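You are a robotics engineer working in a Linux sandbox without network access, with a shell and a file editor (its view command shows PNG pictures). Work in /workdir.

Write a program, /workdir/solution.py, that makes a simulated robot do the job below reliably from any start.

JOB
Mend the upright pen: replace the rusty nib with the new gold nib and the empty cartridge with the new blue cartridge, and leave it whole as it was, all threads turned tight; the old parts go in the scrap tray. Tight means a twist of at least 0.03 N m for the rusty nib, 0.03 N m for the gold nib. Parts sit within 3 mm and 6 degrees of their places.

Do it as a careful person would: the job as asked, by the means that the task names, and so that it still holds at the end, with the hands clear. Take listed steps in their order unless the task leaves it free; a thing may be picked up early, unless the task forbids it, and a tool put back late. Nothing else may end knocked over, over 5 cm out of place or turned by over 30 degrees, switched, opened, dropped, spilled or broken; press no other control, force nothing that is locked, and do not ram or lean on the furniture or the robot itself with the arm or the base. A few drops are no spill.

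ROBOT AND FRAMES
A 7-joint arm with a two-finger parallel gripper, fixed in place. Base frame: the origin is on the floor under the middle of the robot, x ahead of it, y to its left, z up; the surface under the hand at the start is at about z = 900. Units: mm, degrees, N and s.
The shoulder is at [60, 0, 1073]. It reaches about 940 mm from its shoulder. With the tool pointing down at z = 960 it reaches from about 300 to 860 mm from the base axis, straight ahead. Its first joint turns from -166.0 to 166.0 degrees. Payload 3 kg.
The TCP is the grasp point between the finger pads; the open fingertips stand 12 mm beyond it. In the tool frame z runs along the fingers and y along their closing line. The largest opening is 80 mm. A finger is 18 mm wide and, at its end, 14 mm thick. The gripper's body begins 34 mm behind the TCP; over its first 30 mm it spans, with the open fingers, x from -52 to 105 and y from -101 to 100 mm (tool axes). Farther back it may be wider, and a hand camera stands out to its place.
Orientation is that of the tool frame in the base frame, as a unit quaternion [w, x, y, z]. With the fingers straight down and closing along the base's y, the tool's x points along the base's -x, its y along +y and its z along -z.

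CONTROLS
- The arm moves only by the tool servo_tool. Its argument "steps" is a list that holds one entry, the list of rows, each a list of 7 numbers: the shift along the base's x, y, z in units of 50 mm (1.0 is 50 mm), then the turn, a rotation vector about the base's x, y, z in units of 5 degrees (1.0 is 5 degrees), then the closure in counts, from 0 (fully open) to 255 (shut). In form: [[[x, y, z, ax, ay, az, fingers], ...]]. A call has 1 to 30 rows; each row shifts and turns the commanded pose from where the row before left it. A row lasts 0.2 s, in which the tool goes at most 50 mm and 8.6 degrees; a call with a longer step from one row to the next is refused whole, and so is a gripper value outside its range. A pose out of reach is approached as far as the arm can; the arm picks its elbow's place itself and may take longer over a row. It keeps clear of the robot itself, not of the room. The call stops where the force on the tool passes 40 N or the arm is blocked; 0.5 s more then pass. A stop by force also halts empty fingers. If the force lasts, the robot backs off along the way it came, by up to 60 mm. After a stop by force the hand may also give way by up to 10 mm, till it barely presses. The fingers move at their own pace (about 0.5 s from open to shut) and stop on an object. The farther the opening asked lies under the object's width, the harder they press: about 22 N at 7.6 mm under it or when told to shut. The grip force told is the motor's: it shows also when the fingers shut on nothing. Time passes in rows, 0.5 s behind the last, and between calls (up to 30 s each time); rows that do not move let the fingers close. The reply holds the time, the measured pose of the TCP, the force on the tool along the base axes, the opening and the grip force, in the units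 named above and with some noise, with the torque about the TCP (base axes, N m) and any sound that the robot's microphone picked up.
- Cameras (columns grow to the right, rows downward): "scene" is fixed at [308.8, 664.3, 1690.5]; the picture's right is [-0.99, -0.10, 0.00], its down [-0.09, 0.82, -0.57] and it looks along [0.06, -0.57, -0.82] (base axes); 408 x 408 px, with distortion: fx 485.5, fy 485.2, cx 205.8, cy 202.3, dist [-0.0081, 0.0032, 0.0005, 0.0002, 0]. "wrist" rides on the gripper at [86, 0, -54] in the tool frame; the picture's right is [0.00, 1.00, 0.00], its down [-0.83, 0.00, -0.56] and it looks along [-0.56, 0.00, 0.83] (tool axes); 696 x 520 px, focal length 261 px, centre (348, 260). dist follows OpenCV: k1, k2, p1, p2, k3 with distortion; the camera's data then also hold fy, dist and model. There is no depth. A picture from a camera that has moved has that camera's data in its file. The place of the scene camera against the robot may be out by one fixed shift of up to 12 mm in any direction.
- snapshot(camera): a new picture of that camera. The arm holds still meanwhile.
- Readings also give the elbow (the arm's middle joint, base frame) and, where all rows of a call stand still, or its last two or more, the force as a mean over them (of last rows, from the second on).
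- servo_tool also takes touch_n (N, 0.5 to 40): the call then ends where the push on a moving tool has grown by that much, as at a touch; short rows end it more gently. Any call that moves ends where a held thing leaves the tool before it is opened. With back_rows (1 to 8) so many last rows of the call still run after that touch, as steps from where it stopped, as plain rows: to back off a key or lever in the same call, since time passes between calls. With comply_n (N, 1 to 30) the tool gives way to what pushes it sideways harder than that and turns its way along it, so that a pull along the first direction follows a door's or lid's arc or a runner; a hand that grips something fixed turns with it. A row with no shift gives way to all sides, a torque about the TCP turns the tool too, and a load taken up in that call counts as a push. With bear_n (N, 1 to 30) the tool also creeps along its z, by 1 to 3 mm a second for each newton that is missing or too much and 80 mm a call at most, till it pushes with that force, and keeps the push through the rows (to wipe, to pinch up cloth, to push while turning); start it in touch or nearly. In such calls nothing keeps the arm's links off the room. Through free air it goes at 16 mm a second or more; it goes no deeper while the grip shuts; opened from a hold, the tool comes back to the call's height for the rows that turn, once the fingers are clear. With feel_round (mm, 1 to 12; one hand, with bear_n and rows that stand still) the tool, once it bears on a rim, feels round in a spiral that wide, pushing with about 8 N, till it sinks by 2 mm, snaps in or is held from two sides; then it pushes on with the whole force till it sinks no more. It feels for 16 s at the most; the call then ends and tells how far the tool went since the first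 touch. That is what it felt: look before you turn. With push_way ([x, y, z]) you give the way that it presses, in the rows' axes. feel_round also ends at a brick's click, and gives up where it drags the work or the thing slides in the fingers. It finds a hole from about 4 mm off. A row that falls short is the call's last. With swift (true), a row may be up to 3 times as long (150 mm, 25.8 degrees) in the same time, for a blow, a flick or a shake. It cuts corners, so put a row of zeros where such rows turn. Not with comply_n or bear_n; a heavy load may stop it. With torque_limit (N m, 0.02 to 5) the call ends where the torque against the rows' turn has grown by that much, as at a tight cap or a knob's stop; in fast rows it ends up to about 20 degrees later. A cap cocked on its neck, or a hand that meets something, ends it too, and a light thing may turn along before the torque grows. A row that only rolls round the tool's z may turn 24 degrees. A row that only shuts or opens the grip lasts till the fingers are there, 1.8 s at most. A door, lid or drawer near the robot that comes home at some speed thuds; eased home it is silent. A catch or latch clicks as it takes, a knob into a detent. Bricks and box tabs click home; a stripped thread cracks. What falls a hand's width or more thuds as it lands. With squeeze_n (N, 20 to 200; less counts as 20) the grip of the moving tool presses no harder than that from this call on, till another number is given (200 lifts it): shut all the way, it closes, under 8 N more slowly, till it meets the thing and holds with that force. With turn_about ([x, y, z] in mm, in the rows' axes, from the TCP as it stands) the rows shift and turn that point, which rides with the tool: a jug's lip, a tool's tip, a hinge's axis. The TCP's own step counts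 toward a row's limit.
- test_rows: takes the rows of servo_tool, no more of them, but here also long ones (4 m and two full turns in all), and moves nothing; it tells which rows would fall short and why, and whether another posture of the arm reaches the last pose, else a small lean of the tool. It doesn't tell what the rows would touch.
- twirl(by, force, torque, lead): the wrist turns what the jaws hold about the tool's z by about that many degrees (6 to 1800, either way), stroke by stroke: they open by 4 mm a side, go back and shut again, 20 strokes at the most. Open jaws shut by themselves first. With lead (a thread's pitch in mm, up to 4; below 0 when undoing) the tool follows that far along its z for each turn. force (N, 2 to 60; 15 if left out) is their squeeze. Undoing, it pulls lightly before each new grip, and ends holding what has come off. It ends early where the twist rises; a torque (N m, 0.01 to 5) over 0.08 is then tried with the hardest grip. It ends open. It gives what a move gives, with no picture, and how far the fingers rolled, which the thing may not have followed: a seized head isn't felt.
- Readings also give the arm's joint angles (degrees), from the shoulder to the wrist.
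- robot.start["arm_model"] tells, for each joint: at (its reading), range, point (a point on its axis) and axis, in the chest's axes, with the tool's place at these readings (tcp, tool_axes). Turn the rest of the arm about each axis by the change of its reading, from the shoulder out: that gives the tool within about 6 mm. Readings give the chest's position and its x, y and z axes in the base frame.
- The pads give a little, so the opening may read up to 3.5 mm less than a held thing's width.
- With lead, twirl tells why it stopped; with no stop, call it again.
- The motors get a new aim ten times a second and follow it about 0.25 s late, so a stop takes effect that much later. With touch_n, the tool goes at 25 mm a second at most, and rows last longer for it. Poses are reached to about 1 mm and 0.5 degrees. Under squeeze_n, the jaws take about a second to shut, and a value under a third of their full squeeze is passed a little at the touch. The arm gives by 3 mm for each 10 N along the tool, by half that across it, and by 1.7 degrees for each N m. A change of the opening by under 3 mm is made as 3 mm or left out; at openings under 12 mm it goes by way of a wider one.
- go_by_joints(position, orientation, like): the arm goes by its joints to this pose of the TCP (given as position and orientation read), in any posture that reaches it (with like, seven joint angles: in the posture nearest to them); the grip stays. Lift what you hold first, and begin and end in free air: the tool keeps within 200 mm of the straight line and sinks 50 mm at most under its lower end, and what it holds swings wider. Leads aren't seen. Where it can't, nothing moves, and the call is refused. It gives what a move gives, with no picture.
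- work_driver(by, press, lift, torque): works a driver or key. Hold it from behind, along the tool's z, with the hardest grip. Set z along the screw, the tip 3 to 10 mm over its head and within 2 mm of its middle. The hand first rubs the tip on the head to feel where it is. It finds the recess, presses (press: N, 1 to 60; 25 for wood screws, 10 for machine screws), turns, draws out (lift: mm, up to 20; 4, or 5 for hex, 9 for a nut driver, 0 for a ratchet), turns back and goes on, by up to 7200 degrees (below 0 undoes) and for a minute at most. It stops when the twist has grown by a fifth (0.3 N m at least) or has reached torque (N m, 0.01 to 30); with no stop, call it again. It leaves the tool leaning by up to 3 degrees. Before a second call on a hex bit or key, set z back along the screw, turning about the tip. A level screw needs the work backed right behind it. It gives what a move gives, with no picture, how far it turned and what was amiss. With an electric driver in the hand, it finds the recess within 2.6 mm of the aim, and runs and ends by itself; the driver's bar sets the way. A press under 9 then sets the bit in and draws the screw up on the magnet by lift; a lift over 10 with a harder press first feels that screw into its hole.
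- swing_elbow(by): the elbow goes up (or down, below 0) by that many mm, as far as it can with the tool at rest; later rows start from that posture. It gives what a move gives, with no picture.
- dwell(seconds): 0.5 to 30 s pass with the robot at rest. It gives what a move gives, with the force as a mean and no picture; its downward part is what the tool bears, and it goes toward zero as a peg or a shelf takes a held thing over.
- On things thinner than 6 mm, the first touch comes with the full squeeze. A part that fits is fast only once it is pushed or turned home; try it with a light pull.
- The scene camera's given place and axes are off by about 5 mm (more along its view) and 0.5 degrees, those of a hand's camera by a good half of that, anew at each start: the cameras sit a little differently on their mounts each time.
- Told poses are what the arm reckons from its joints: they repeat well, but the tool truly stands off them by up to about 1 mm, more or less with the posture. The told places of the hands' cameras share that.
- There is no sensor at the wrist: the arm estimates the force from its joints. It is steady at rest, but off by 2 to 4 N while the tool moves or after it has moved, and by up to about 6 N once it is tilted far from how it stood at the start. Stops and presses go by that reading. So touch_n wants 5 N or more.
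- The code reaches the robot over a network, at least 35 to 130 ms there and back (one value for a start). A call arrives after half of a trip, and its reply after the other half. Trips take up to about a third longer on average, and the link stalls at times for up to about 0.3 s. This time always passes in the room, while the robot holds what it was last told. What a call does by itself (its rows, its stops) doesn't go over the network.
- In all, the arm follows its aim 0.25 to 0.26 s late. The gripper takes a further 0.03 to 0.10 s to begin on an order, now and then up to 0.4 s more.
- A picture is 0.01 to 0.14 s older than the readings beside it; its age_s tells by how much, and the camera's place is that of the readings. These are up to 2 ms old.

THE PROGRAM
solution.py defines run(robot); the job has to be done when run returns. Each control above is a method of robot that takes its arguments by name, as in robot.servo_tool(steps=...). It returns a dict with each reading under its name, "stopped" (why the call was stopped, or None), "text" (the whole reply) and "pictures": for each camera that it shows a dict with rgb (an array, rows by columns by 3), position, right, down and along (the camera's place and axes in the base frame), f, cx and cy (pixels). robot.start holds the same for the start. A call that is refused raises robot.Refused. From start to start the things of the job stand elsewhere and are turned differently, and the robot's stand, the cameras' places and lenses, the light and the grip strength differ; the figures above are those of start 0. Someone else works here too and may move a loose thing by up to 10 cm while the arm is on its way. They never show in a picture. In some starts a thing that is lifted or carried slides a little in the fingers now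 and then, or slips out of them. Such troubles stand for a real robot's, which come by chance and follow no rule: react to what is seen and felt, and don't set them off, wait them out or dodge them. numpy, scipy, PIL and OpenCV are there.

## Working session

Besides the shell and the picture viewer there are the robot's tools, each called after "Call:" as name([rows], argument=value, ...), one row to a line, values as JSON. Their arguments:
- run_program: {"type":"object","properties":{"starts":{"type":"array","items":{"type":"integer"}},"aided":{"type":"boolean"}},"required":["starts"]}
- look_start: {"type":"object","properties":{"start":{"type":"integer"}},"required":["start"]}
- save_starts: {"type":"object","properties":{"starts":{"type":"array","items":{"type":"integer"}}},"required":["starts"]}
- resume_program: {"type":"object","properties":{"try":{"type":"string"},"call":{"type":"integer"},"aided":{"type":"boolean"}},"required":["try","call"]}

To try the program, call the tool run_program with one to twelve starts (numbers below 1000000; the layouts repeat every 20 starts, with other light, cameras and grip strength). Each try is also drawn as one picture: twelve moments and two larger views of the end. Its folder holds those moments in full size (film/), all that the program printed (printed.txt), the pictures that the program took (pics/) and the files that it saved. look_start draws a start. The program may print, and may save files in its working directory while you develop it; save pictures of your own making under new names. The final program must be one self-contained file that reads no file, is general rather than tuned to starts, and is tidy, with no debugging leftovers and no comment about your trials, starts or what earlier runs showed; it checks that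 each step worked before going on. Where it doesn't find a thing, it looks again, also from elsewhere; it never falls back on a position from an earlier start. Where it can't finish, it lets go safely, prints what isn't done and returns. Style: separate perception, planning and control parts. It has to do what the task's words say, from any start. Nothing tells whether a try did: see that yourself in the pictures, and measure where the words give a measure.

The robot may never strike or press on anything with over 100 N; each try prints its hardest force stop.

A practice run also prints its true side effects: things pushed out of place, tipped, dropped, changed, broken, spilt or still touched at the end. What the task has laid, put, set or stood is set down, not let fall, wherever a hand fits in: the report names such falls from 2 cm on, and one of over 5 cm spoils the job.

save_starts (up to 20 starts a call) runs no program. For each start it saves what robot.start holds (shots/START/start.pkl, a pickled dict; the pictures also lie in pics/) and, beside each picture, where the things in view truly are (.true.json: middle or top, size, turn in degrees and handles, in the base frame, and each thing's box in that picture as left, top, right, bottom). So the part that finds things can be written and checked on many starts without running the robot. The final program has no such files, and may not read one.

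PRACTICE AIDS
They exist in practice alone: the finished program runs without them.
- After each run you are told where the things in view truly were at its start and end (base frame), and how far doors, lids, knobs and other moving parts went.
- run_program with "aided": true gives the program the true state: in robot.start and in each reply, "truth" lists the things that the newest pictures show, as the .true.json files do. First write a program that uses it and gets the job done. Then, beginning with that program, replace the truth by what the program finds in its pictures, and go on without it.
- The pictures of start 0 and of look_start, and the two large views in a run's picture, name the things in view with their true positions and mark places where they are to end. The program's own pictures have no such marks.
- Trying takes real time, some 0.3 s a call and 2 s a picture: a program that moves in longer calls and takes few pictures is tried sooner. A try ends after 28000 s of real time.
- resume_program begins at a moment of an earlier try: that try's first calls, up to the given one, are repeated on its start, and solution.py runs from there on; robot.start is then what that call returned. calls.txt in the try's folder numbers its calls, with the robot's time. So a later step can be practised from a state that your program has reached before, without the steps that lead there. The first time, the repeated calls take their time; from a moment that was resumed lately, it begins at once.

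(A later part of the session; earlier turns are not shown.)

```bash
cd /workdir && wc -l src/*.py && cat src/e_job.py
```

```text
  173 src/a_head.py
  356 src/b_see.py
  150 src/c_plan.py
  185 src/d_arm.py
  718 src/e_job.py
 1582 total


# ---------------------------------------------------------------------------------------------
# Control: the job
# ---------------------------------------------------------------------------------------------

class Job:
    """The steps of the repair, and what is known about where things stand."""

    STROKE = 250.0

    def __init__(self, robot):
        self.robot, self.arm = robot, Arm(robot)
        self.mount = np.zeros(6)
        self.pen = self.socket = self.stand = self.block = self.tray = self.bare = self.clip = None
        self.pen_top = CAP.home + CAP.length
        self.seated = {NEW_CARTRIDGE, NEW_NIB}
        self.scrapped, self.left_out = [], []
        self.hang = self.clip_turn = 0.0

    # ---- what stands where ----

    def seat(self, part):
        middle, way = self.block
        return middle + way * SEATS[part].along

    def seat_look(self, part):
        return SEATS[part].filled if part in self.seated else SEATS[part].empty

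    @property
    def back(self):
        """Way to the back of the bench, to which the stand is square."""
        way = heading(self.stand + 90)
        return way * np.sign(way @ (self.pen - self.arm.shoulder))

    def tray_spot(self, part):
        middle, angle = self.tray
        return at_height(middle, TRAY_FLOOR + part.width / 2) + heading(angle) * TRAY_SPOTS.get(part, 0)

    def standing(self):
        """Balls that fill the parts in the spares block."""
        return [posts([self.seat(part)], part.width / 2 + 2, SEATS[part].floor + part.length) for part in self.seated]

    def obstacles(self, but=None):
        """Everything that stands up from the bench, except what stands at the place but."""
        middle, way = self.block
        things = [posts([self.pen], 10, self.pen_top), *self.standing(), *self.scrapped,
                  posts(perimeter(self.socket, self.stand, STAND_HALF - 3, 10), 4, STAND_TOP),
                  posts(perimeter(middle, bearing(way), BLOCK_HALF - 3), 4, BLOCK_TOP),
                  posts(perimeter(*self.tray, TRAY_HALF + 2), 4, TRAY_RIM)]
        return np.vstack([balls for balls in things if but is None or apart(balls[:, :3], but).max() > 8])

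    @property
    def cruise(self):
        """Height at which the hand and what it holds pass over everything."""
        tallest = max(self.pen_top, SEATS[NEW_NIB].floor + NEW_NIB.length)
        return max(BENCH + 165, tallest + (self.hang + 25 if self.arm.held else FINGERTIP + 16))

    def easy_yaw(self, place):
        """The hand's yaw, or the nearest one that is well within the wrist's range at this place."""
        side = self.arm.side(place)
        return float(np.clip(self.arm.yaw, side - 90, side + 180))

    # ---- looking ----

    def look(self):
        return View(self.robot.snapshot(camera="wrist")["pictures"]["wrist"], self.mount, (self.arm.pos, self.arm.rot))

    def look_from(self, place, yaws, higher=0.0):
        views = []
        for yaw in yaws:
            self.arm.travel(at_height(place, self.cruise + higher), yaw, self.cruise)
            views.append(self.look())
        return views

    def look_round(self, place, higher=0.0):
        """Views from above a place from four sides."""
        yaws = self.arm.side(place) + np.array([-90, 0, 90, 180])
        return self.look_from(place, yaws if self.arm.yaw < yaws.mean() else yaws[::-1], higher)

    def look_twice(self, place, yaw):
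        """Views from above a place from two sides, the last at this yaw."""
        firsts = [first for first in (yaw - 80, yaw + 80) if YAW_RANGE[0] < first - self.arm.side(place) < YAW_RANGE[1]]
        return self.look_from(place, [min(firsts, key=lambda first: abs(first - self.arm.yaw)), yaw])

    def find_pen(self):
        """Get a rough place on which two pictures agree, then measure the pen from above."""
        arm = self.arm
        hint = spot_pen([View(self.robot.start["pictures"]["scene"])], arm.shoulder, 850)
        guesses = [] if hint is None else [hint]
        for side in [arm.side(guess) for guess in guesses] + [50, 75, 25, 0, -25, -50, -75]:
            arm.reach_out(side)
            pen = spot_pen([self.look()], arm.pos, 450)
            if pen is None:
                continue
            if any(apart(pen, guess) < 45 for guess in guesses):
                views = self.look_round(pen)
                pen = spot_pen(views, pen, 30)
                if pen is not None:
                    fit = fit_rods(views, [CAPPED_PEN, BARREL], [pen, pen], calibrate=True)
                    self.pen = self.socket = fit.places[0]
                    self.stand = spot_stand(views, self.pen)
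                    self.clip = spot_clip(views, self.pen, CAP.home)
                    if fit.share > 0.5 and self.clip is not None:
                        return views
            else:
                guesses.append(pen)
        raise Trouble("the pen was not found")

    def block_looks(self):
        return [(SEATS[part].along, self.seat_look(part)) for part in SEATS]

    def measure_block(self, near):
        """From right above. Tells whether the block is there, with its seats filled as they should be."""
        views, looks = self.look_round(near), self.block_looks()
        rough = spot_block(views, looks, near, 80, self.pen)
        for way in (rough[1], -rough[1]) if rough else ():
            fit = fit_rods(views, [rod for _, rod in looks], [rough[0] + way * along for along, _ in looks], True)
            if fit.share > 0.5:
                self.block = fit.places[1], heading(bearing(fit.places[0] - fit.places[1]))
                return True
        return False

    def find_block(self, views, near):
        """Find the spares block in these views or else from higher up."""
        for higher in (90, 170, None):
            rough = spot_block(views, self.block_looks(), near, 330, self.pen)
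            if rough and self.measure_block(rough[0]):
                return
            if higher:
                views = self.look_round(near, higher)
        raise Trouble("the spares block was not found")

    def find_tray(self, views, near):
        """Find the tray in these views or else from higher up."""
        for higher in (90, 170, None):
            tray = spot_tray(views, near, 330)
            if tray:
                self.tray = tray
                return
            if higher:
                views = self.look_round(near, higher)
        raise Trouble("the scrap tray was not found")

    def spot_loose(self, views, part, near, reach):
        """Foot and axis of a part that rests on something low or on the pen."""
        taken = [posts([self.pen], 10, MOUTH + 4), *self.standing()]
        if part is OLD_CARTRIDGE:       # as pale and as thin as the tray's rim
            taken.append([[x, y, TRAY_RIM + 3, 0] for x, y, _ in perimeter(*self.tray, TRAY_HALF + 2, 40)])
        pose = spot_part(views, part, near, reach, np.vstack(taken))
        rests = pose and (part.ends(*pose)[:, 2].min() < STAND_TOP + 22 or apart(pose[0], self.pen) < 8)
        return pose if rests else None

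    def find_loose(self, part, near):
        """Foot and axis of a part that is somewhere round this place, and close views of it."""
        for place, higher in (near, 60), (near, 170), (self.block[0], 60), (self.tray[0], 60), (self.pen, 170):
            pose = self.spot_loose(self.look_round(place, higher), part, place, 190 + higher)
            for _ in range(3):
                if pose is None:
                    break
                rough = part.ends(*pose)
                views = self.look_round(rough.mean(axis=0), max(0, rough[:, 2].max() + 35 - self.cruise))
                pose = self.spot_loose(views, part, rough.mean(axis=0), 60)
                if pose and apart(part.ends(*pose).mean(axis=0), rough.mean(axis=0)) < 15:
                    return *resting(views, part, *pose), views
        raise Trouble(f"the {part.name} got lost and was not found again")

    def in_tray(self, part, foot, axis):
        return abs(axis[2]) < 0.6 and inside_by(part.ends(foot, axis), *self.tray, TRAY_HALF) > -4

    def seen_in_tray(self, part):
        self.measure_tray()
        middle = self.tray[0]
        pose = self.spot_loose(self.look_twice(middle, self.easy_yaw(middle)), part, middle, 80)
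        if pose is None or not self.in_tray(part, *pose):
            return False
        self.scrapped.append(np.column_stack([np.linspace(*part.ends(*pose), 12), [part.width / 2] * 12]))
        return True

    def measure_tray(self):
        """From right above, since it may have been moved."""
        for _ in range(3):
            middle = self.tray[0]
            views = self.look_from(middle, [self.easy_yaw(middle)])
            self.find_tray(views, middle)
            if apart(self.tray[0], middle) < 20:
                return
        raise Trouble("the scrap tray does not stay where it was seen")

    def measure_seat(self, part, clip=None):
        """Place of a seat in the block, or of the part in it, and the yaw to work there at."""
        for _ in range(3):
            place = self.seat(part)
            yaw = choose_yaw(at_height(place, SEATS[part].floor + part.hang), self.arm.side(place), part.opening,
                             self.obstacles(but=place), self.arm.yaw, clip)
            views = self.look_twice(place, yaw)
            self.measure_held(views)
            fit = fit_rods(views, [self.seat_look(part)], [place])
            if fit.share > 0.6 and apart(fit.places[0], place) < 4:
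                return fit.places[0], yaw
            self.find_block(views, place)
        raise Trouble(f"the place of the {part.name} in the spares block was not found")

    def measure_barrel(self, yaw):
        """The barrel has play in the stand, so it is measured anew each time. If it leans, returns which way."""
        for look in (lambda: self.look_twice(self.socket, yaw), lambda: self.look_round(self.socket)):
            views = look()
            self.measure_held(views)
            fit = fit_rods(views, [BARREL], [self.socket], leaning=True)
            lean = fit.places[0] + fit.slope * (MOUTH - BARREL.low) - self.socket
            leans = np.linalg.norm(lean) > 2.4 and not self.arm.held
            if not leans:
                fit = fit_rods(views, [BARREL], fit.places)
            if fit.share > 0.5 and apart(fit.places[0], self.socket) < 4:
                self.pen = fit.places[0]
                return lean if leans else None
        raise Trouble("the barrel does not stand in its stand")

    def measure_held(self, views):
        """Note the new hang of a carried part if it has slid."""
        if self.arm.held:
            hang = spot_foot(views, self.arm.held)
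            if 3.5 < abs(hang - self.hang) < np.inf:
                self.hang = hang

    # ---- handling ----

    def limber(self):
        """Bring the arm, with an empty hand, back into its best posture."""
        if self.pen is not None:
            self.arm.stand_tall(self.arm.side(self.pen), self.cruise + 40)

    def holds(self, part):
        return -2.5 < self.arm.width - part.width < 1.8

    @property
    def foot(self):
        """Height of the held part's foot."""
        return self.arm.pos[2] - self.hang

    def grip(self, part, pos, yaw):
        """Come down round a standing part and shut the fingers. Tells whether they hold it."""
        arm = self.arm
        arm.open(part.width + 14)
        over = at_height(pos, max(self.cruise, pos[2] - part.hang + part.length + FINGERTIP + 10))
        arm.travel(over, yaw, self.cruise)
        if arm.move(pos, step=5, touch_n=10):
            arm.settle(pos, hand_frame(yaw))
            arm.shut()
            if self.holds(part):
                return True
            arm.open(part.width + 14)
        arm.move(over)
        return False

    def lift(self, part):
        """Carry the gripped part straight up, clear of everything."""
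        if not self.holds(part):
            raise Lost(f"the {part.name} is not between the fingers")
        self.arm.held, self.hang = part, part.hang
        self.arm.move(at_height(self.arm.aim_pos, self.cruise), step=12)

    def release(self, part):
        self.arm.held = None
        self.arm.open(part.opening)

    def lean(self, force, angle, limit):
        """Tip the gripped pen along the closing line, from this angle on, until it binds with this force."""
        arm = self.arm
        pivot, pos, rot, way = at_height(self.pen, PIVOT), arm.aim_pos, arm.aim_rot, arm.aim_rot[:, 1]
        unloaded = arm.force @ way
        while True:
            tip = turn(np.cross(UP, way) * angle)
            arm.move(pivot + tip @ (pos - pivot), tip @ rot, step=3, rest=2)
            if unloaded - arm.force @ way >= force or angle >= limit:
                return angle
            angle += 0.75

    def straighten(self):
        """Undo a lean; with open fingers, should the pen have slid out of them."""
        arm = self.arm
        height = PIVOT + np.linalg.norm(arm.aim_pos - at_height(self.pen, PIVOT))
        for _ in range(3):
            if arm.width < 2.5:
                arm.open(CAP.width + 14)
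            if arm.move(at_height(self.pen, height), hand_frame(arm.yaw), step=3):
                return
        raise Trouble("the pen cannot be set upright")

    def band(self):
        """Height of the barrel's band; a leaning hand tips the barrel about half as far as itself."""
        return band_height(self.look(), self.pen, (UP - self.arm.aim_rot[:, 2]) / 2)

    def regrip(self, part, yaw, height):
        """Let go of a part in the pen, roll back to this yaw and grip it again."""
        arm = self.arm
        arm.open(part.width + 14)
        arm.roll(yaw - arm.yaw, step=22)
        arm.settle(at_height(self.pen, height), hand_frame(yaw))
        arm.shut()
        if not self.holds(part):
            raise Trouble(f"the {part.name} could not be gripped again")

    def lower(self, place, yaw, start, end, force):
        """Lower the held part's foot from one height toward another, until it meets with this force."""
        arm, over = self.arm, at_height(place, start + self.hang)
        if apart(arm.pos, place) > 6 or self.foot > start + 6:
            arm.travel(over, yaw, self.cruise)
        else:
            arm.move(at_height(arm.aim_pos, over[2]))
        arm.settle(over, hand_frame(yaw), self.hang, within=0.45)
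        arm.move(at_height(arm.aim_pos, end + self.hang - 2 - 0.3 * force), step=2, touch_n=force)

    def lower_onto_pen(self, yaw, passed, force=7):
        """Lower the held part onto the pen until its foot is under this height; if it lands sooner, try beside."""
        for step in (1.5, 1.9):
            self.measure_barrel(yaw)
            start = self.pen_top + 8
            for aim in search_pattern(self.pen, yaw, step):
                self.lower(aim, yaw, start, passed, force)
< truncated lines 328-416 >
...EATS[CAP].floor)
                place, yaw = self.measure_seat(part, clip)
                self.clip_turn = 0 if clip is None else clip - yaw
            if self.grip(part, at_height(place, SEATS[part].floor + part.hang), yaw):
                return self.seated.remove(part)
        raise Trouble(f"the {part.name} could not be taken from the spares block")

    def lay_in_tray(self):
        """Lay the held part into the tray."""
        arm, part = self.arm, self.arm.held
        self.measure_tray()
        spot = self.tray_spot(part)
        for yaw, arc in laying_plans(part, self.hang, self.tray, spot, arm.side(spot), self.obstacles()):
            over, rot = at_height(arc[0], self.cruise), hand_frame(yaw, LAY_PITCH)
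            steeper = hand_frame(yaw, LAY_PITCH + 8)
            if arm.can_reach(yaw, [(over, hand_frame(yaw)), (over, rot), (arc[0], rot), (arc[-1], steeper)]):
                break
        else:
            raise Trouble("the hand has no room at the scrap tray")
        arm.travel(over, yaw, self.cruise, LAY_PITCH)
        arm.move(arc[0] + UP * 20, step=15)
        arm.follow(arm.line(arc[0], step=4) + [(pos, rot) for pos in arc[1:]], touch_n=15)
        if arm.pos[2] > arc[0][2] + 20:
            raise Trouble(f"the {part.name} did not get into the tray")
        self.release(part)
        arm.travel(at_height(arm.aim_pos, self.cruise), yaw, self.cruise)

    # ---- carrying, and parts that get lost ----

    def carry(self, part, deliver):
        """Lift the gripped part and deliver it; whenever it gets lost on the way, take it up and begin again.

        Returns False, with the part gripped, if it has dropped into its place in the pen instead.
        """
        for attempt in range(6):
            try:
                if attempt == 0:
                    self.lift(part)
                elif not self.retrieve(part):
                    return False
                deliver()
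                return True
            except Lost as lost:
                print(f"Looking again: {lost}.")
        raise Trouble(f"the {part.name} got lost too often")

    def retrieve(self, part):
        """End up holding a lost part as usual, or with scrap in the tray. Returns False if it sits in the pen."""
        near, missed = self.arm.pos, []
        self.limber()
        for _ in range(7):
            foot, axis, views = self.find_loose(part, near)
            if part in TRAY_SPOTS and self.in_tray(part, foot, axis):
                return True
            self.limber()
            if axis[2] == 1 and self.take_standing(part, foot, views):
                if apart(foot, self.pen) < 5 and foot[2] < part.home + 12:
                    self.hang = part.hang
                    return False
                self.lift(part)
                return True
            pick, puts = self.plan_righting(part, foot, axis, missed[-2:])
            missed = [] if self.move_over(part, pick, puts) else [*missed, pick.pose[2]]
            near = self.arm.pos
        raise Trouble(f"the {part.name} could not be taken up again")

    def take_standing(self, part, foot, views):
        """Grip a free-standing part from above, if the hand has room. Tells whether it is held."""
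        pos = foot + UP * part.hang
        clip = spot_clip(views, at_height(foot, 0), foot[2]) if part is CAP else None
        try:
            yaw = choose_yaw(pos, self.arm.side(foot), part.width + 14, self.obstacles(but=foot), self.arm.yaw, clip)
        except Trouble:
            return False
        self.clip_turn = 0 if clip is None else clip - yaw
        return self.grip(part, pos, yaw)

    def roomy_places(self, height):
        """Points this high over a few bare places, well away from all things, and rather not at the bench's edge."""
        room = apart(self.bare[:, None], self.obstacles()[:, :3]).min(axis=1, initial=100)
        return list(self.bare[np.argsort(apart(self.bare, self.pen + self.back * 110) / 3 - room)[:3]] + UP * height)

    def stays_in_front(self, yaw, pitch, pos):
        """Whether the wrist keeps from the back of the bench, where tall things may stand."""
        wrist, hand = (np.array([pos - hand_frame(yaw, pitch)[:, 2] * 250, pos]) - self.pen) @ self.back
        return wrist < max(hand + 20, 160)

    def reaches(self, yaw, pitch, pos):
        over, rot = at_height(pos, self.cruise), hand_frame(yaw, pitch)
        return self.arm.can_reach(yaw, [(over, hand_frame(yaw)), (over, rot), (pos - UP * 8, rot)])

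    def best_puts(self, point, pitch, spots, opening):
        plans = placing_plans(point, pitch, spots, self.arm.side, opening, self.obstacles())
        return [put for put in plans if self.stays_in_front(*put)][:9:2]

    def lying_plans(self, part, pick):
        """Poses that lay a picked part on a roomy place or, better for scrap, into the tray."""
        middle, opening = part.ends(pick.foot, pick.axis).mean(axis=0), min(pick.span + 14, 80)
        pitch = pick.pose[1] if pick.upright_pitch is None else wrapped(pick.upright_pitch + 90, 180)
        in_tray = self.best_puts(middle, pitch, [self.tray_spot(part)], opening) if part in TRAY_SPOTS else []
        return in_tray + self.best_puts(middle, pitch, self.roomy_places(part.width / 2), opening)

    def standing_plans(self, part, pick):
        """Poses that stand a picked part on the spares block or on a roomy place."""
        if pick.upright_pitch is None or abs(pick.upright_pitch) > 92:
            return []
        middle, way = self.block
        spots = [spot for spot in at_height(middle, BLOCK_TOP) + BLOCK_SPOTS @ turn(UP * bearing(way)).T
                 if all(apart(spot, self.seat(other)) > part.width / 2 + seat.empty.radius + 3
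                        for other, seat in SEATS.items())]
        return self.best_puts(pick.foot, pick.upright_pitch, spots + self.roomy_places(0), part.opening)

    def plan_righting(self, part, foot, axis, missed):
        """A pick and the puts for a loose part: scrap is best laid down, anything else stood up."""
        balls = self.obstacles(but=foot if axis[2] == 1 else None)
        picks = picking_plans(part, foot, axis, self.arm.side(foot), balls, missed)
        ways = [self.lying_plans, self.standing_plans][::1 if part in TRAY_SPOTS else -1]
        for way, pick in product(ways, [pick for pick in picks if self.stays_in_front(*pick.pose)]):
            if any(self.reaches(*put) for put in way(part, pick)) and self.reaches(*pick.pose):
                return pick, [put for each in ways for put in each(part, pick)]
        raise Trouble(f"the hand has no room where the {part.name} lies")

    def sink(self, yaw, pitch, pos, force, beyond=0.0):
        """Come down with a pitched hand until it meets with this force. Tells whether it got to pos."""
        arm, rot = self.arm, hand_frame(yaw, pitch)
        arm.travel(at_height(pos, self.cruise), yaw, self.cruise)
        if arm.move(None, rot, rest=1) and arm.move(pos + UP * 20, step=5, touch_n=12):
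            arm.settle(pos + UP * 20, rot)
            arm.move(pos - UP * beyond, step=2, touch_n=force)
        return arm.pos[2] < pos[2] + 7

    def rise(self):
        self.arm.move(at_height(self.arm.aim_pos, max(self.arm.aim_pos[2], self.cruise)), step=12)

    def move_over(self, part, pick, puts):
        """Pick a loose part up and put it down elsewhere, at worst in the tray. Tells whether the fingers got it."""
        arm, got = self.arm, False
        arm.open(pick.opening)
        if self.sink(*pick.pose, 12):
            arm.shut()
            got = -3 < arm.width - pick.span < 5
        if got:
            arm.held, self.hang = part, part.length
            self.rise()
            if not any(self.reaches(*put) and self.sink(*put, 6, beyond=8) for put in puts):
                self.lay_in_tray()
        arm.held = None
        arm.open(max(part.opening, min(pick.span + 14, 80)))
        self.rise()
        return got

    def remove(self, part, loosen, deliver, top):
        """Take a part off the pen, which is then this tall, and deliver it; anew, should it drop back."""
        for _ in range(3):
            loosen()
            self.pen_top = top
            if self.carry(part, deliver):
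                return
            self.pen_top = part.home + part.length + 3
            self.release(part)
        raise Trouble(f"the {part.name} keeps dropping back into the pen")

    def scrap(self, part, loosen, top):
        """Take a part off the pen and lay it into the tray; the repair goes on even if it stays lost."""
        def deliver():
            if self.arm.held:
                self.lay_in_tray()
            if not self.seen_in_tray(part):
                raise Lost(f"the {part.name} is not in the scrap tray")

        try:
            self.remove(part, loosen, deliver, top)
        except Trouble as trouble:
            if self.arm.held or self.pen_top > top:
                raise
            if not self.seen_in_tray(part):
                self.left_out.append(f"scrapping the {part.name}, since {trouble}")

    # ---- the steps ----

    def survey(self):
        views = self.find_pen()
        self.bare = spot_bare(views, self.pen)
        self.find_block(views, self.pen)
        self.find_tray(views, self.pen)

    def take_cap_off(self):
        arm = self.arm
        yaw = choose_yaw(at_height(self.pen, CAP.home + CAP.hang), arm.side(self.pen), CAP.opening,
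                         self.obstacles(but=self.pen), arm.yaw, self.clip)
        self.remove(CAP, lambda: self.pull_off(CAP, yaw, 11, 7.5, [14]), self.park_cap, OLD_NIB.home + OLD_NIB.length)

    def scrap_old_nib(self):
        self.scrap(OLD_NIB, self.unscrew_old_nib, OLD_CARTRIDGE.home + OLD_CARTRIDGE.length)

    def unscrew_old_nib(self):
        arm, height = self.arm, OLD_NIB.home + OLD_NIB.hang
        yaw = arm.side(self.pen) - 75
        self.stand_pen(yaw)
        if not any(self.grip(OLD_NIB, at_height(self.pen, height), yaw) for _ in range(2)):
            raise Trouble("the rusty nib could not be gripped")
        band, angle = self.band(), 4
        for stroke in range(1, 16):
            angle = self.lean(7 if stroke < 7 else 12, angle, 7.5 if stroke < 7 else 10)
            arm.roll(self.STROKE, self.STROKE / 360)
            if stroke * self.STROKE > THREAD_TURN:
                arm.shift(-arm.aim_rot[:, 2] * 4, step=2)
                self.straighten()
                arm.shift(UP * 8, step=4)
                if self.band() < band + 6 and self.holds(OLD_NIB):
                    return
                arm.shift(-UP * 12, step=2, touch_n=8)
            else:
                self.straighten()
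            self.regrip(OLD_NIB, yaw, height + min(stroke * self.STROKE, THREAD_TURN) / 360)
        raise Trouble("the rusty nib does not come off")

    def scrap_old_cartridge(self):
        yaw = self.easy_yaw(self.pen)
        self.stand_pen(yaw)
        self.scrap(OLD_CARTRIDGE, lambda: self.pull_off(OLD_CARTRIDGE, yaw, 7, 8.5, [10, 30, 58]), MOUTH)

    def fit_new_cartridge(self):
        arm = self.arm
        self.stand_pen(self.easy_yaw(self.pen))
        self.take_from_block(NEW_CARTRIDGE)
        self.carry(NEW_CARTRIDGE, lambda: self.lower_onto_pen(self.easy_yaw(self.pen), LEDGE - 8, force=24))
        arm.move(at_height(arm.aim_pos, MOUTH + FINGERTIP + 30), step=2.5, rest=2, touch_n=32)
        arm.move(at_height(arm.aim_pos, MOUTH + FINGERTIP), step=2.5, touch_n=32)
        if self.foot > LEDGE - 15:
            raise Trouble("the blue cartridge jams in the barrel")
        self.release(NEW_CARTRIDGE)
        self.pen_top = NEW_CARTRIDGE.home + NEW_CARTRIDGE.length
        self.press_home(NEW_CARTRIDGE, self.foot)

    def screw_new_nib(self):
        arm, height = self.arm, NEW_NIB.home + NEW_NIB.hang
        self.stand_pen(self.easy_yaw(self.pen))
        self.take_from_block(NEW_NIB)
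        yaw = arm.side(self.pen) + 165
        self.carry(NEW_NIB, lambda: self.lower_onto_pen(yaw, MOUTH + 6))
        self.push_down(NEW_NIB.home + self.hang + 3, 5, step=1)
        self.pen_top = NEW_NIB.home + NEW_NIB.length + 3
        angle, strokes = 4, int(THREAD_TURN // self.STROKE)
        for stroke in range(1, strokes + 1):
            angle = self.lean(3, angle, 6)
            arm.roll(-self.STROKE, -self.STROKE / 360)
            self.straighten()
            self.regrip(NEW_NIB, yaw, height + (THREAD_TURN - stroke * self.STROKE) / 360)
        for attempt in range(12):
            angle = self.lean(min(4 + attempt, 9), angle - 0.75, min(7.5 + attempt / 2, 10))
            tight = arm.twirl(45, 0.055)
            arm.open(NEW_NIB.width + 14)
            self.straighten()
            self.regrip(NEW_NIB, arm.yaw if tight else yaw, height)
            if tight:
                self.pen_top = NEW_NIB.home + NEW_NIB.length
                return self.release(NEW_NIB)
        raise Trouble("the gold nib does not get tight")

    def put_cap_on(self):
        def deliver():
            yaw = min(yaw_choices(self.arm.side(self.pen)),
                      key=lambda choice: abs(wrapped(choice + self.clip_turn - self.clip)))
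            self.lower_onto_pen(yaw, MOUTH + 16)

        self.stand_pen(self.easy_yaw(self.pen))
        self.take_from_block(CAP)
        self.carry(CAP, deliver)
        self.push_down(CAP.home + self.hang, 26)
        self.release(CAP)
        self.pen_top = CAP.home + CAP.length
        self.press_home(CAP, self.foot)
        self.stand_pen(self.easy_yaw(self.pen))

    def stand_clear(self):
        """Lay down what is still carried, let go of anything else and rise."""
        arm, part = self.arm, self.arm.held
        if part:
            try:
                self.lay_in_tray()
                print(f"The {part.name} was laid into the scrap tray.")
            except (Trouble, self.robot.Refused) as trouble:
                print(f"The {part.name} could not be laid down: {trouble}.")
        if not arm.held and arm.closure == 255:
            arm.open(34)
        arm.move(at_height(arm.aim_pos, max(arm.aim_pos[2], self.cruise + 70)))


def run(robot):
    job = Job(robot)
    steps = [("finding the things", job.survey),
             ("taking the cap off", job.take_cap_off),
             ("scrapping the rusty nib", job.scrap_old_nib),
             ("scrapping the empty cartridge", job.scrap_old_cartridge),
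             ("fitting the blue cartridge", job.fit_new_cartridge),
             ("screwing the gold nib tight", job.screw_new_nib),
             ("putting the cap on", job.put_cap_on)]
    for done, (_, step) in enumerate(steps):
        try:
            job.limber()
            step()
        except (Trouble, robot.Refused) as trouble:
            print(f"Stopped: {trouble}. Not done: {', '.join(name for name, _ in steps[done:])}.")
            break
    else:
        print("The pen is mended.")
    for name in job.left_out:
        print(f"Not done: {name}.")
    job.stand_clear()
```

```bash
cd /workdir && sed -n 322,420p src/e_job.py
```

```text
                    self.arm.held = None
                    return
                start = self.foot + 4
        raise Trouble(f"the {self.arm.held.name} does not go onto the pen")

    def park_cap(self):
        """Stand the held cap in its close hole in the spares block, and see that it stays there."""
        floor = SEATS[CAP].floor
        sunk = floor + 3
        for attempt in range(7):
            hole, yaw = self.measure_seat(CAP)
            self.lower(search_pattern(hole, yaw, 2)[attempt], yaw, BLOCK_TOP + 12, floor - 6, 7)
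            if self.foot > sunk:
                sunk = max(sunk, min(self.foot, BLOCK_TOP + 6) - 8)
                self.arm.feel_round(3)
            if self.foot < sunk:
                self.release(CAP)
                self.seated.add(CAP)
                if self.measure_block(self.block[0]):
                    return
                self.seated.remove(CAP)
                raise Lost("the cap does not stand in the spares block")
        raise Trouble("the cap does not go into the spares block")

    def stand_pen(self, yaw):
        """Measure the pen, and set it upright between the flat pads should it have been left leaning."""
        arm, grip = self.arm, at_height(self.socket, max(LEDGE, self.pen_top - 28))
        for _ in range(4):
            lean = self.measure_barrel(yaw)
            if lean is None:
                return
            across = min(yaw_choices(arm.side(self.socket)),
                         key=lambda choice: abs(wrapped(choice - bearing(lean) - 90, 180)) + abs(choice - yaw) / 30)
            arm.open(46)
            arm.travel(at_height(grip, self.pen_top + FINGERTIP + 8), across, arm.aim_pos[2])
            arm.move(grip, step=5, touch_n=10)
            arm.settle(grip, hand_frame(across), within=0.45)
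            arm.shut()
            arm.shift(-UP * 8, step=1, touch_n=5)
            arm.open(46)
        raise Trouble("the pen does not stay upright")

    def push_down(self, height, force, step=1.5):
        """Sink until the push has grown to this force, expected with the TCP at this height."""
        self.arm.move(at_height(self.arm.aim_pos, height - 8 - 0.3 * force), step=step, touch_n=force)

    def press_home(self, part, foot):
        """Press the released part's top with the shut fingertips; their height tells whether it is home."""
        arm, height = self.arm, part.home + part.length + FINGERTIP
        over = at_height(self.pen, foot + part.length + FINGERTIP + 10)
        arm.move(over + UP * 8)
        arm.shut()
        for force in (22, 30, 38):
            arm.settle(over, arm.aim_rot)
            self.push_down(height, force)
            proud = arm.pos[2] - height
            arm.move(over)
            if abs(proud) < 2:
                return
        raise Trouble(f"the {part.name} stands {proud:.1f} mm off its seat")

    def pull_off(self, part, yaw, force, limit, stages):
        """Pull a push-fitted part off the barrel, which the lean holds back; back down if the barrel comes along."""
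        arm, pos, pulled = self.arm, at_height(self.pen, part.home + part.hang), False
        for attempt in range(4):
            if not self.grip(part, pos, yaw):
                if pulled:
                    return
                pos = pos + UP
                continue
            self.lean(force + 4 * attempt, 4, limit + attempt)
            start, axis, band, pulled = arm.aim_pos, -arm.aim_rot[:, 2], self.band(), True
            off = all(arm.move(start + axis * by, step=4) and self.band() < band + 2 + by / 5 for by in stages)
            if not self.holds(part):
                self.rise()
            elif not off:
                arm.move(start, step=2, touch_n=30)
            self.straighten()
            if off and self.holds(part):
                return
        raise Trouble(f"the {part.name} does not come off")

    def take_from_block(self, part):
        """Grip a part in its seat."""
        for _ in range(3):
            place, yaw = self.measure_seat(part)
            if part is CAP:
                clip = spot_clip(self.look_round(place), place, SEATS[CAP].floor)
                place, yaw = self.measure_seat(part, clip)
                self.clip_turn = 0 if clip is None else clip - yaw
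            if self.grip(part, at_height(place, SEATS[part].floor + part.hang), yaw):
                return self.seated.remove(part)
        raise Trouble(f"the {part.name} could not be taken from the spares block")

    def lay_in_tray(self):
        """Lay the held part into the tray."""
        arm, part = self.arm, self.arm.held
        self.measure_tray()
        spot = self.tray_spot(part)
```

```bash
cd /workdir && cat src/a_head.py src/c_plan.py
```

```text
"""Mend the upright pen: new cartridge and gold nib in, the old ones into the scrap tray.

Units are mm, degrees, N and N m. Positions are in the robot's base frame unless a name says "tool".
The barrel stands loosely in its stand, so whenever a part has to be pulled or turned against it,
the hand leans the pen until the barrel binds in the stand's bore.
"""
from contextlib import suppress
from dataclasses import dataclass
from itertools import product

import cv2
import numpy as np
from scipy.ndimage import map_coordinates
from scipy.optimize import least_squares
from scipy.spatial import KDTree
from scipy.spatial.transform import Rotation


class Trouble(Exception):
    """A step of the job could not be done."""


class Lost(Trouble):
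    """A carried part is neither in the fingers nor where it was to go."""


# ---------------------------------------------------------------------------------------------
# Sizes of the things
# ---------------------------------------------------------------------------------------------

@dataclass(frozen=True)
class Rod:
    """A stretch of a round thing as the camera sees it; with no length, the rim of a hole."""
    colour: str
    radius: float
    low: float
    high: float


@dataclass(frozen=True)
class Part:
    """A part of the pen. It is gripped at hang above its foot, and its colour ends at trim above its foot.

    home is the foot's height in the pen.
    """
    name: str
    colour: str
    width: float
    length: float
    hang: float
    trim: float
    home: float

    @property
    def opening(self):
        """Opening that lets go of it; the thin-walled cap tends to cling to a pad."""
        return self.width + (30 if self is CAP else 14)

    def ends(self, foot, axis):
        return np.array([foot, foot + axis * self.length])


BENCH = 900.0
STAND_TOP = BLOCK_TOP = BENCH + 30
PIVOT = BENCH + 21                      # the pen leans about this height in the stand's bore
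MOUTH = BENCH + 80                      # top of the barrel
LEDGE = MOUTH - 6                       # where the barrel narrows to the cartridge's bore
TRAY_FLOOR, TRAY_RIM = BENCH + 4, BENCH + 18
TRAY_HALF, STAND_HALF, BLOCK_HALF = np.array([[61.0, 46.0], [35.0, 30.0], [65.0, 22.0]])
THREAD_TURN = 1080.0                    # from the nib's first catch to its seat

CAP = Part("cap", "dark", 17, 74, 50, 5.5, MOUTH)
OLD_NIB = Part("rusty nib", "dark", 12, 65, 33.5, 1, BENCH + 75)
NEW_NIB = Part("gold nib", "dark", 12, 65, 34.5, 1, BENCH + 75)
OLD_CARTRIDGE = Part("empty cartridge", "pale", 7, 72, 68.5, 0, BENCH + 26)
NEW_CARTRIDGE = Part("blue cartridge", "dark", 7, 72, 60, 2, BENCH + 26)

# How a loose part looks from its foot up, and the stretch whose colour tells it from the others.
SHAPES = {
    CAP: [Rod("ruddy", 8.5, 6.5, 72), Rod("gold", 8.5, 0, 6.5)],
    OLD_NIB: [Rod("dark", 6, 0, 32), Rod("rust", 6, 32, 41), Rod("dark", 3, 45, 60)],
    NEW_NIB: [Rod("dark", 6, 0, 32), Rod("gold", 6, 32, 41), Rod("dull", 3, 45, 60)],
    OLD_CARTRIDGE: [Rod("pale", 3.5, 0, 72)],
    NEW_CARTRIDGE: [Rod("cool", 3.5, 0, 72)],
}
MARKS = {CAP: ("red", 50), OLD_NIB: ("rust", 36.5), NEW_NIB: ("gold", 36.5), OLD_CARTRIDGE: ("pale", 36),
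         NEW_CARTRIDGE: ("blue", 46)}

CAPPED_PEN = Rod("red", 8.5, MOUTH + 8, MOUTH + 62)
BARREL = Rod("red", 7.1, STAND_TOP + 11, STAND_TOP + 37)


@dataclass(frozen=True)
class Seat:
    """A hole in the spares block, this far along it, and how it looks with and without its part."""
    along: float
    floor: float
    filled: Rod
    empty: Rod


SEATS = {
    CAP: Seat(45, BENCH + 18, Rod("red", 8.5, BLOCK_TOP + 6, BLOCK_TOP + 48), Rod("dark", 9.4, BLOCK_TOP, BLOCK_TOP)),
    NEW_CARTRIDGE: Seat(0, BENCH + 5, Rod("blue", 3.3, BLOCK_TOP + 6, BLOCK_TOP + 38),
                        Rod("dark", 4.3, BLOCK_TOP, BLOCK_TOP)),
    NEW_NIB: Seat(-45, BENCH + 25, Rod("dark", 6, BLOCK_TOP + 5, BLOCK_TOP + 20), Rod("dark", 5, BLOCK_TOP, BLOCK_TOP)),
}

TRAY_SPOTS = {OLD_NIB: 20, OLD_CARTRIDGE: -20}                      # along the tray
BLOCK_SPOTS = np.array([[23, 0, 0], [-23, 0, 0], [0, 13, 0], [0, -13, 0]])      # flat places between the seats

FINGERTIP = 12.3                        # beyond the TCP
FINGERTIP_ROW = 315                     # the hand shows below this row of the wrist camera's picture


# ---------------------------------------------------------------------------------------------
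# Geometry
# ---------------------------------------------------------------------------------------------

UP = np.array([0.0, 0.0, 1.0])


def turn(vector):
    """Rotation matrix of a rotation vector in degrees."""
    return Rotation.from_rotvec(np.asarray(vector, float), degrees=True).as_matrix()


def turn_between(first, second):
    """Rotation vector in degrees, about the base axes, that takes one orientation to another."""
    return Rotation.from_matrix(second @ first.T).as_rotvec(degrees=True)


def heading(angle):
    """Level unit vector at this angle from the base's x."""
    return np.array([np.cos(np.radians(angle)), np.sin(np.radians(angle)), 0.0])


def bearing(vector):
    """Angle of a vector's level part from the base's x."""
    return float(np.degrees(np.arctan2(vector[1], vector[0])))


def wrapped(angle, period=360.0):
    return (angle + period / 2) % period - period / 2


def at_height(point, z):
    return np.array([point[0], point[1], z], float)


def apart(first, second):
    """Level distance."""
    return np.linalg.norm((first - second)[..., :2], axis=-1)


def unit(vectors):
    return vectors / (np.linalg.norm(vectors, axis=-1, keepdims=True) + 1e-9)


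def perimeter(middle, angle, half, count=20):
    """Points round a level rectangle whose first side runs at this angle."""
    sides = [(end, step) for end in (-1, 1) for step in np.linspace(-1, 1, count)]
    return middle + np.column_stack([np.vstack([sides, np.fliplr(sides)]) * half, [0] * 4 * count]) @ turn(UP * angle).T


def inside_by(points, middle, angle, half):
    """How far the outermost of these points is inside such a rectangle."""
    return (half - np.abs((points - middle) @ turn(UP * angle))[:, :2]).min()


def hand_frame(yaw, pitch=0.0):
    """Tool axes with the fingers down, pitched about the closing line so that the camera rises."""
    return turn(UP * yaw) @ turn([0, pitch, 0]) @ np.diag([-1.0, 1.0, -1.0])


# ---------------------------------------------------------------------------------------------
# Planning
# ---------------------------------------------------------------------------------------------

YAW_RANGE = (-108, 198)                 # of the hand, from the direction in which the arm points
LAY_PITCH = 45.0
HAND_BODY = np.array([[[-20, -98, -120], [20, 98, -34]],            # palm
                      [[-55, -12, -120], [0, 12, -42]],             # plug
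                      [[0, -13, -120], [75, 13, -66]],              # camera bracket
                      [[70, -13, -120], [106, 13, -45]],            # camera
                      [[-48, -48, -160], [95, 48, -104]],           # flange
                      [[-65, -100, -280], [65, 100, -160]]])        # wrist


def posts(places, radius, top):
    """Rows of x, y, z, radius: balls that fill upright obstacles."""
    heights = np.arange(top - radius, BENCH, -6.0)
    return np.array([[place[0], place[1], z, radius] for place in places for z in heights])


def gap(points, balls):
    """Least distance of points from the obstacles."""
    return (np.linalg.norm(points[:, None] - balls[:, :3], axis=2) - balls[:, 3]).min(initial=np.inf)


def clearance(pos, rot, opening, balls):
    """Least distance of the hand from the obstacles, and of its body from the bench."""
    reach = opening / 2
    fingers = [[[-9, -reach - 14, -12], [9, reach + 14, FINGERTIP]], [[-11, -reach - 24, -34], [11, reach + 24, -12]]]
    boxes = np.vstack([fingers, HAND_BODY])
    local = ((balls[:, :3] - pos) @ rot)[:, None]
    outside = np.maximum(np.maximum(boxes[:, 0] - local, local - boxes[:, 1]), 0)
    lowest = pos[2] + (HAND_BODY * rot[2]).min(axis=1).sum(axis=1).min()
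    return float((np.linalg.norm(outside, axis=2) - balls[:, 3:]).min(initial=lowest - BENCH))


def yaw_choices(side, step=3.0):
    return side + np.arange(YAW_RANGE[0], YAW_RANGE[1] + 1, step)


def choose_yaw(pos, side, opening, balls, wish, clip=None):
    """The yaw nearest to wish that leaves the hand room at pos, and keeps the pads off a cap's clip."""
    def cost(yaw):
        room = clearance(pos, hand_frame(yaw), opening, balls)
        on_clip = 0 if clip is None else max(0, abs(wrapped(yaw - clip, 180)) - 25)
        return 3 * max(0, 14 - room) + 30 * max(0, 4 - room) + 2 * on_clip + abs(yaw - wish) / 30

    yaw = min(yaw_choices(side), key=cost)
    if clearance(pos, hand_frame(yaw), opening, balls) < -6:
        raise Trouble("the hand has no room where it has to work")
    return yaw


def search_pattern(place, yaw, step):
    """A place and eighteen round it on a lattice, first along the pads, which do not centre what they hold."""
    cells = [(i + j / 2, j * np.sqrt(0.75), 0) for i, j in product(range(-2, 3), repeat=2) if abs(i + j) <= 2]
    return place + step * np.array(sorted(cells, key=lambda cell: np.hypot(cell[0], 1.3 * cell[1]))) @ turn(UP * yaw).T


def lean_cost(yaw, pitch, side):
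    """A pitched wrist is best to the side: toward the robot it runs out of travel, beyond there may be tall things."""
    outward = np.cos(np.radians(yaw - side)) * pitch / LAY_PITCH
    return max(12 * outward, -40 * outward)


def ranked(plans):
    """Plans without their leading costs, the cheapest first."""
    return [plan[1:] for plan in sorted(plans, key=lambda plan: plan[0])]


def laying_arc(part, hang, middle, yaw):
    """TCP places from where the slanting part's foot meets the tray's floor to where it nearly lies."""
    foot = at_height(middle, TRAY_FLOOR + part.width / 2) - heading(yaw) * part.length / 2
    flattest = np.degrees(np.arcsin(min(26 / hang, np.sin(np.radians(LAY_PITCH)))))
    slopes = np.radians(np.linspace(90 - LAY_PITCH, flattest, 8))
    return [foot + hang * (heading(yaw) * np.cos(slope) + UP * np.sin(slope)) for slope in slopes]


def laying_plans(part, hang, tray, spot, side, balls):
    """Yaws and arcs that lay a part, which hangs along the fingers, at this spot in the tray."""
    plans, balls = [], balls[balls[:, 2] > TRAY_RIM]
    for yaw in yaw_choices(side, 9):
        arc = laying_arc(part, hang, spot, yaw)
        inside = inside_by(spot + np.outer([-1, 1], heading(yaw)) * (part.length / 2 + part.width), *tray, TRAY_HALF)
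        room = min(clearance(pos, hand_frame(yaw, LAY_PITCH), part.opening, balls) for pos in (arc[0], arc[-1]))
        if inside > 0 and room > 8:
            plans.append((max(0, 25 - room) + max(0, 8 - inside) + lean_cost(yaw, LAY_PITCH, side), yaw, arc))
    return ranked(plans)


@dataclass(frozen=True)
class Pick:
    """The hand's yaw, pitch and place; its opening before and in the hold; the part's foot and axis in tool axes."""
    pose: tuple
    opening: float
    span: float
    foot: np.ndarray
    axis: np.ndarray

    @property
    def upright_pitch(self):
        """The hand's pitch at which the part's axis points up; None for a part held by its ends."""
        return None if abs(self.axis[1]) > 0.5 else float(np.degrees(np.arctan2(self.axis[0], -self.axis[2])))


def picking_plans(part, foot, axis, side, balls, missed):
    """Ways to get the fingertips down beside a part, or round its two ends, away from where it was missed before.

    Shutting, the fingers swing it in line with the pads, for which it needs room too.
    """
    plans, top = [], min(part.hang, 60)
    for yaw, pitch in product(bearing(axis) + np.arange(-360, 541, 15), range(-20, 46, 5)):
        rot, skew = hand_frame(yaw, pitch), abs(axis @ heading(yaw + 90))
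        if 0.8 < skew < 0.99 or not YAW_RANGE[0] <= yaw - side <= YAW_RANGE[1]:
            continue
        if skew > 0.8:
            held, span, opening, alongs = axis @ rot, part.length, 80, [part.length / 2]
        else:
            held, span, alongs = unit(axis @ rot * [1, 0, 1]), part.width, np.arange(top, 9, -6)
            opening = (part.width + 18 * skew) / np.sqrt(1 - skew ** 2) + 10
        choices = []
        for along in alongs:
            pinched = foot + axis * along
            pos = pinched + UP * (np.abs(rot[2]) @ [9, 0, FINGERTIP] - part.width / 2 - 1)
            ends = part.ends((pinched - pos) @ rot - held * along, held)
            level = balls[balls[:, 2] + balls[:, 3] > pinched[2] - part.width / 2 + 3]
            room = clearance(pos, rot, opening, level)
            if room < 0.5 or ends[:, 2].min() - part.width / 2 < -36 or any(apart(pos, miss) < 14 for miss in missed):
                continue
            if not 0.2 < skew < 0.8 or gap(pos + np.linspace(*ends, 12) @ rot.T, level) > part.width / 2:
                cost = 3 * max(0, 8 - room) + abs(pitch) / 8 + (top - along) / 6 + 20 * skew ** 2
                choices.append((cost + lean_cost(yaw, pitch, side) / 4,
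                                Pick((yaw, pitch, pos), opening, span, ends[0], held)))
        plans += sorted(choices, key=lambda choice: choice[0])[:1]
    return [pick for pick, in ranked(plans)]


def placing_plans(point, pitch, spots, side_of, opening, balls):
    """Yaws, pitches and TCP places that bring a point in the tool frame to one of these spots."""
    plans = []
    for spot in spots:
        for yaw in yaw_choices(side_of(spot), 12):
            rot = hand_frame(yaw, pitch)
            room = clearance(spot - rot @ point, rot, opening, balls)
            if room > 4:
                cost = max(0, 15 - room) + lean_cost(yaw, pitch, side_of(spot))
                plans.append((cost, yaw, pitch, spot - rot @ point))
    return ranked(plans)
```

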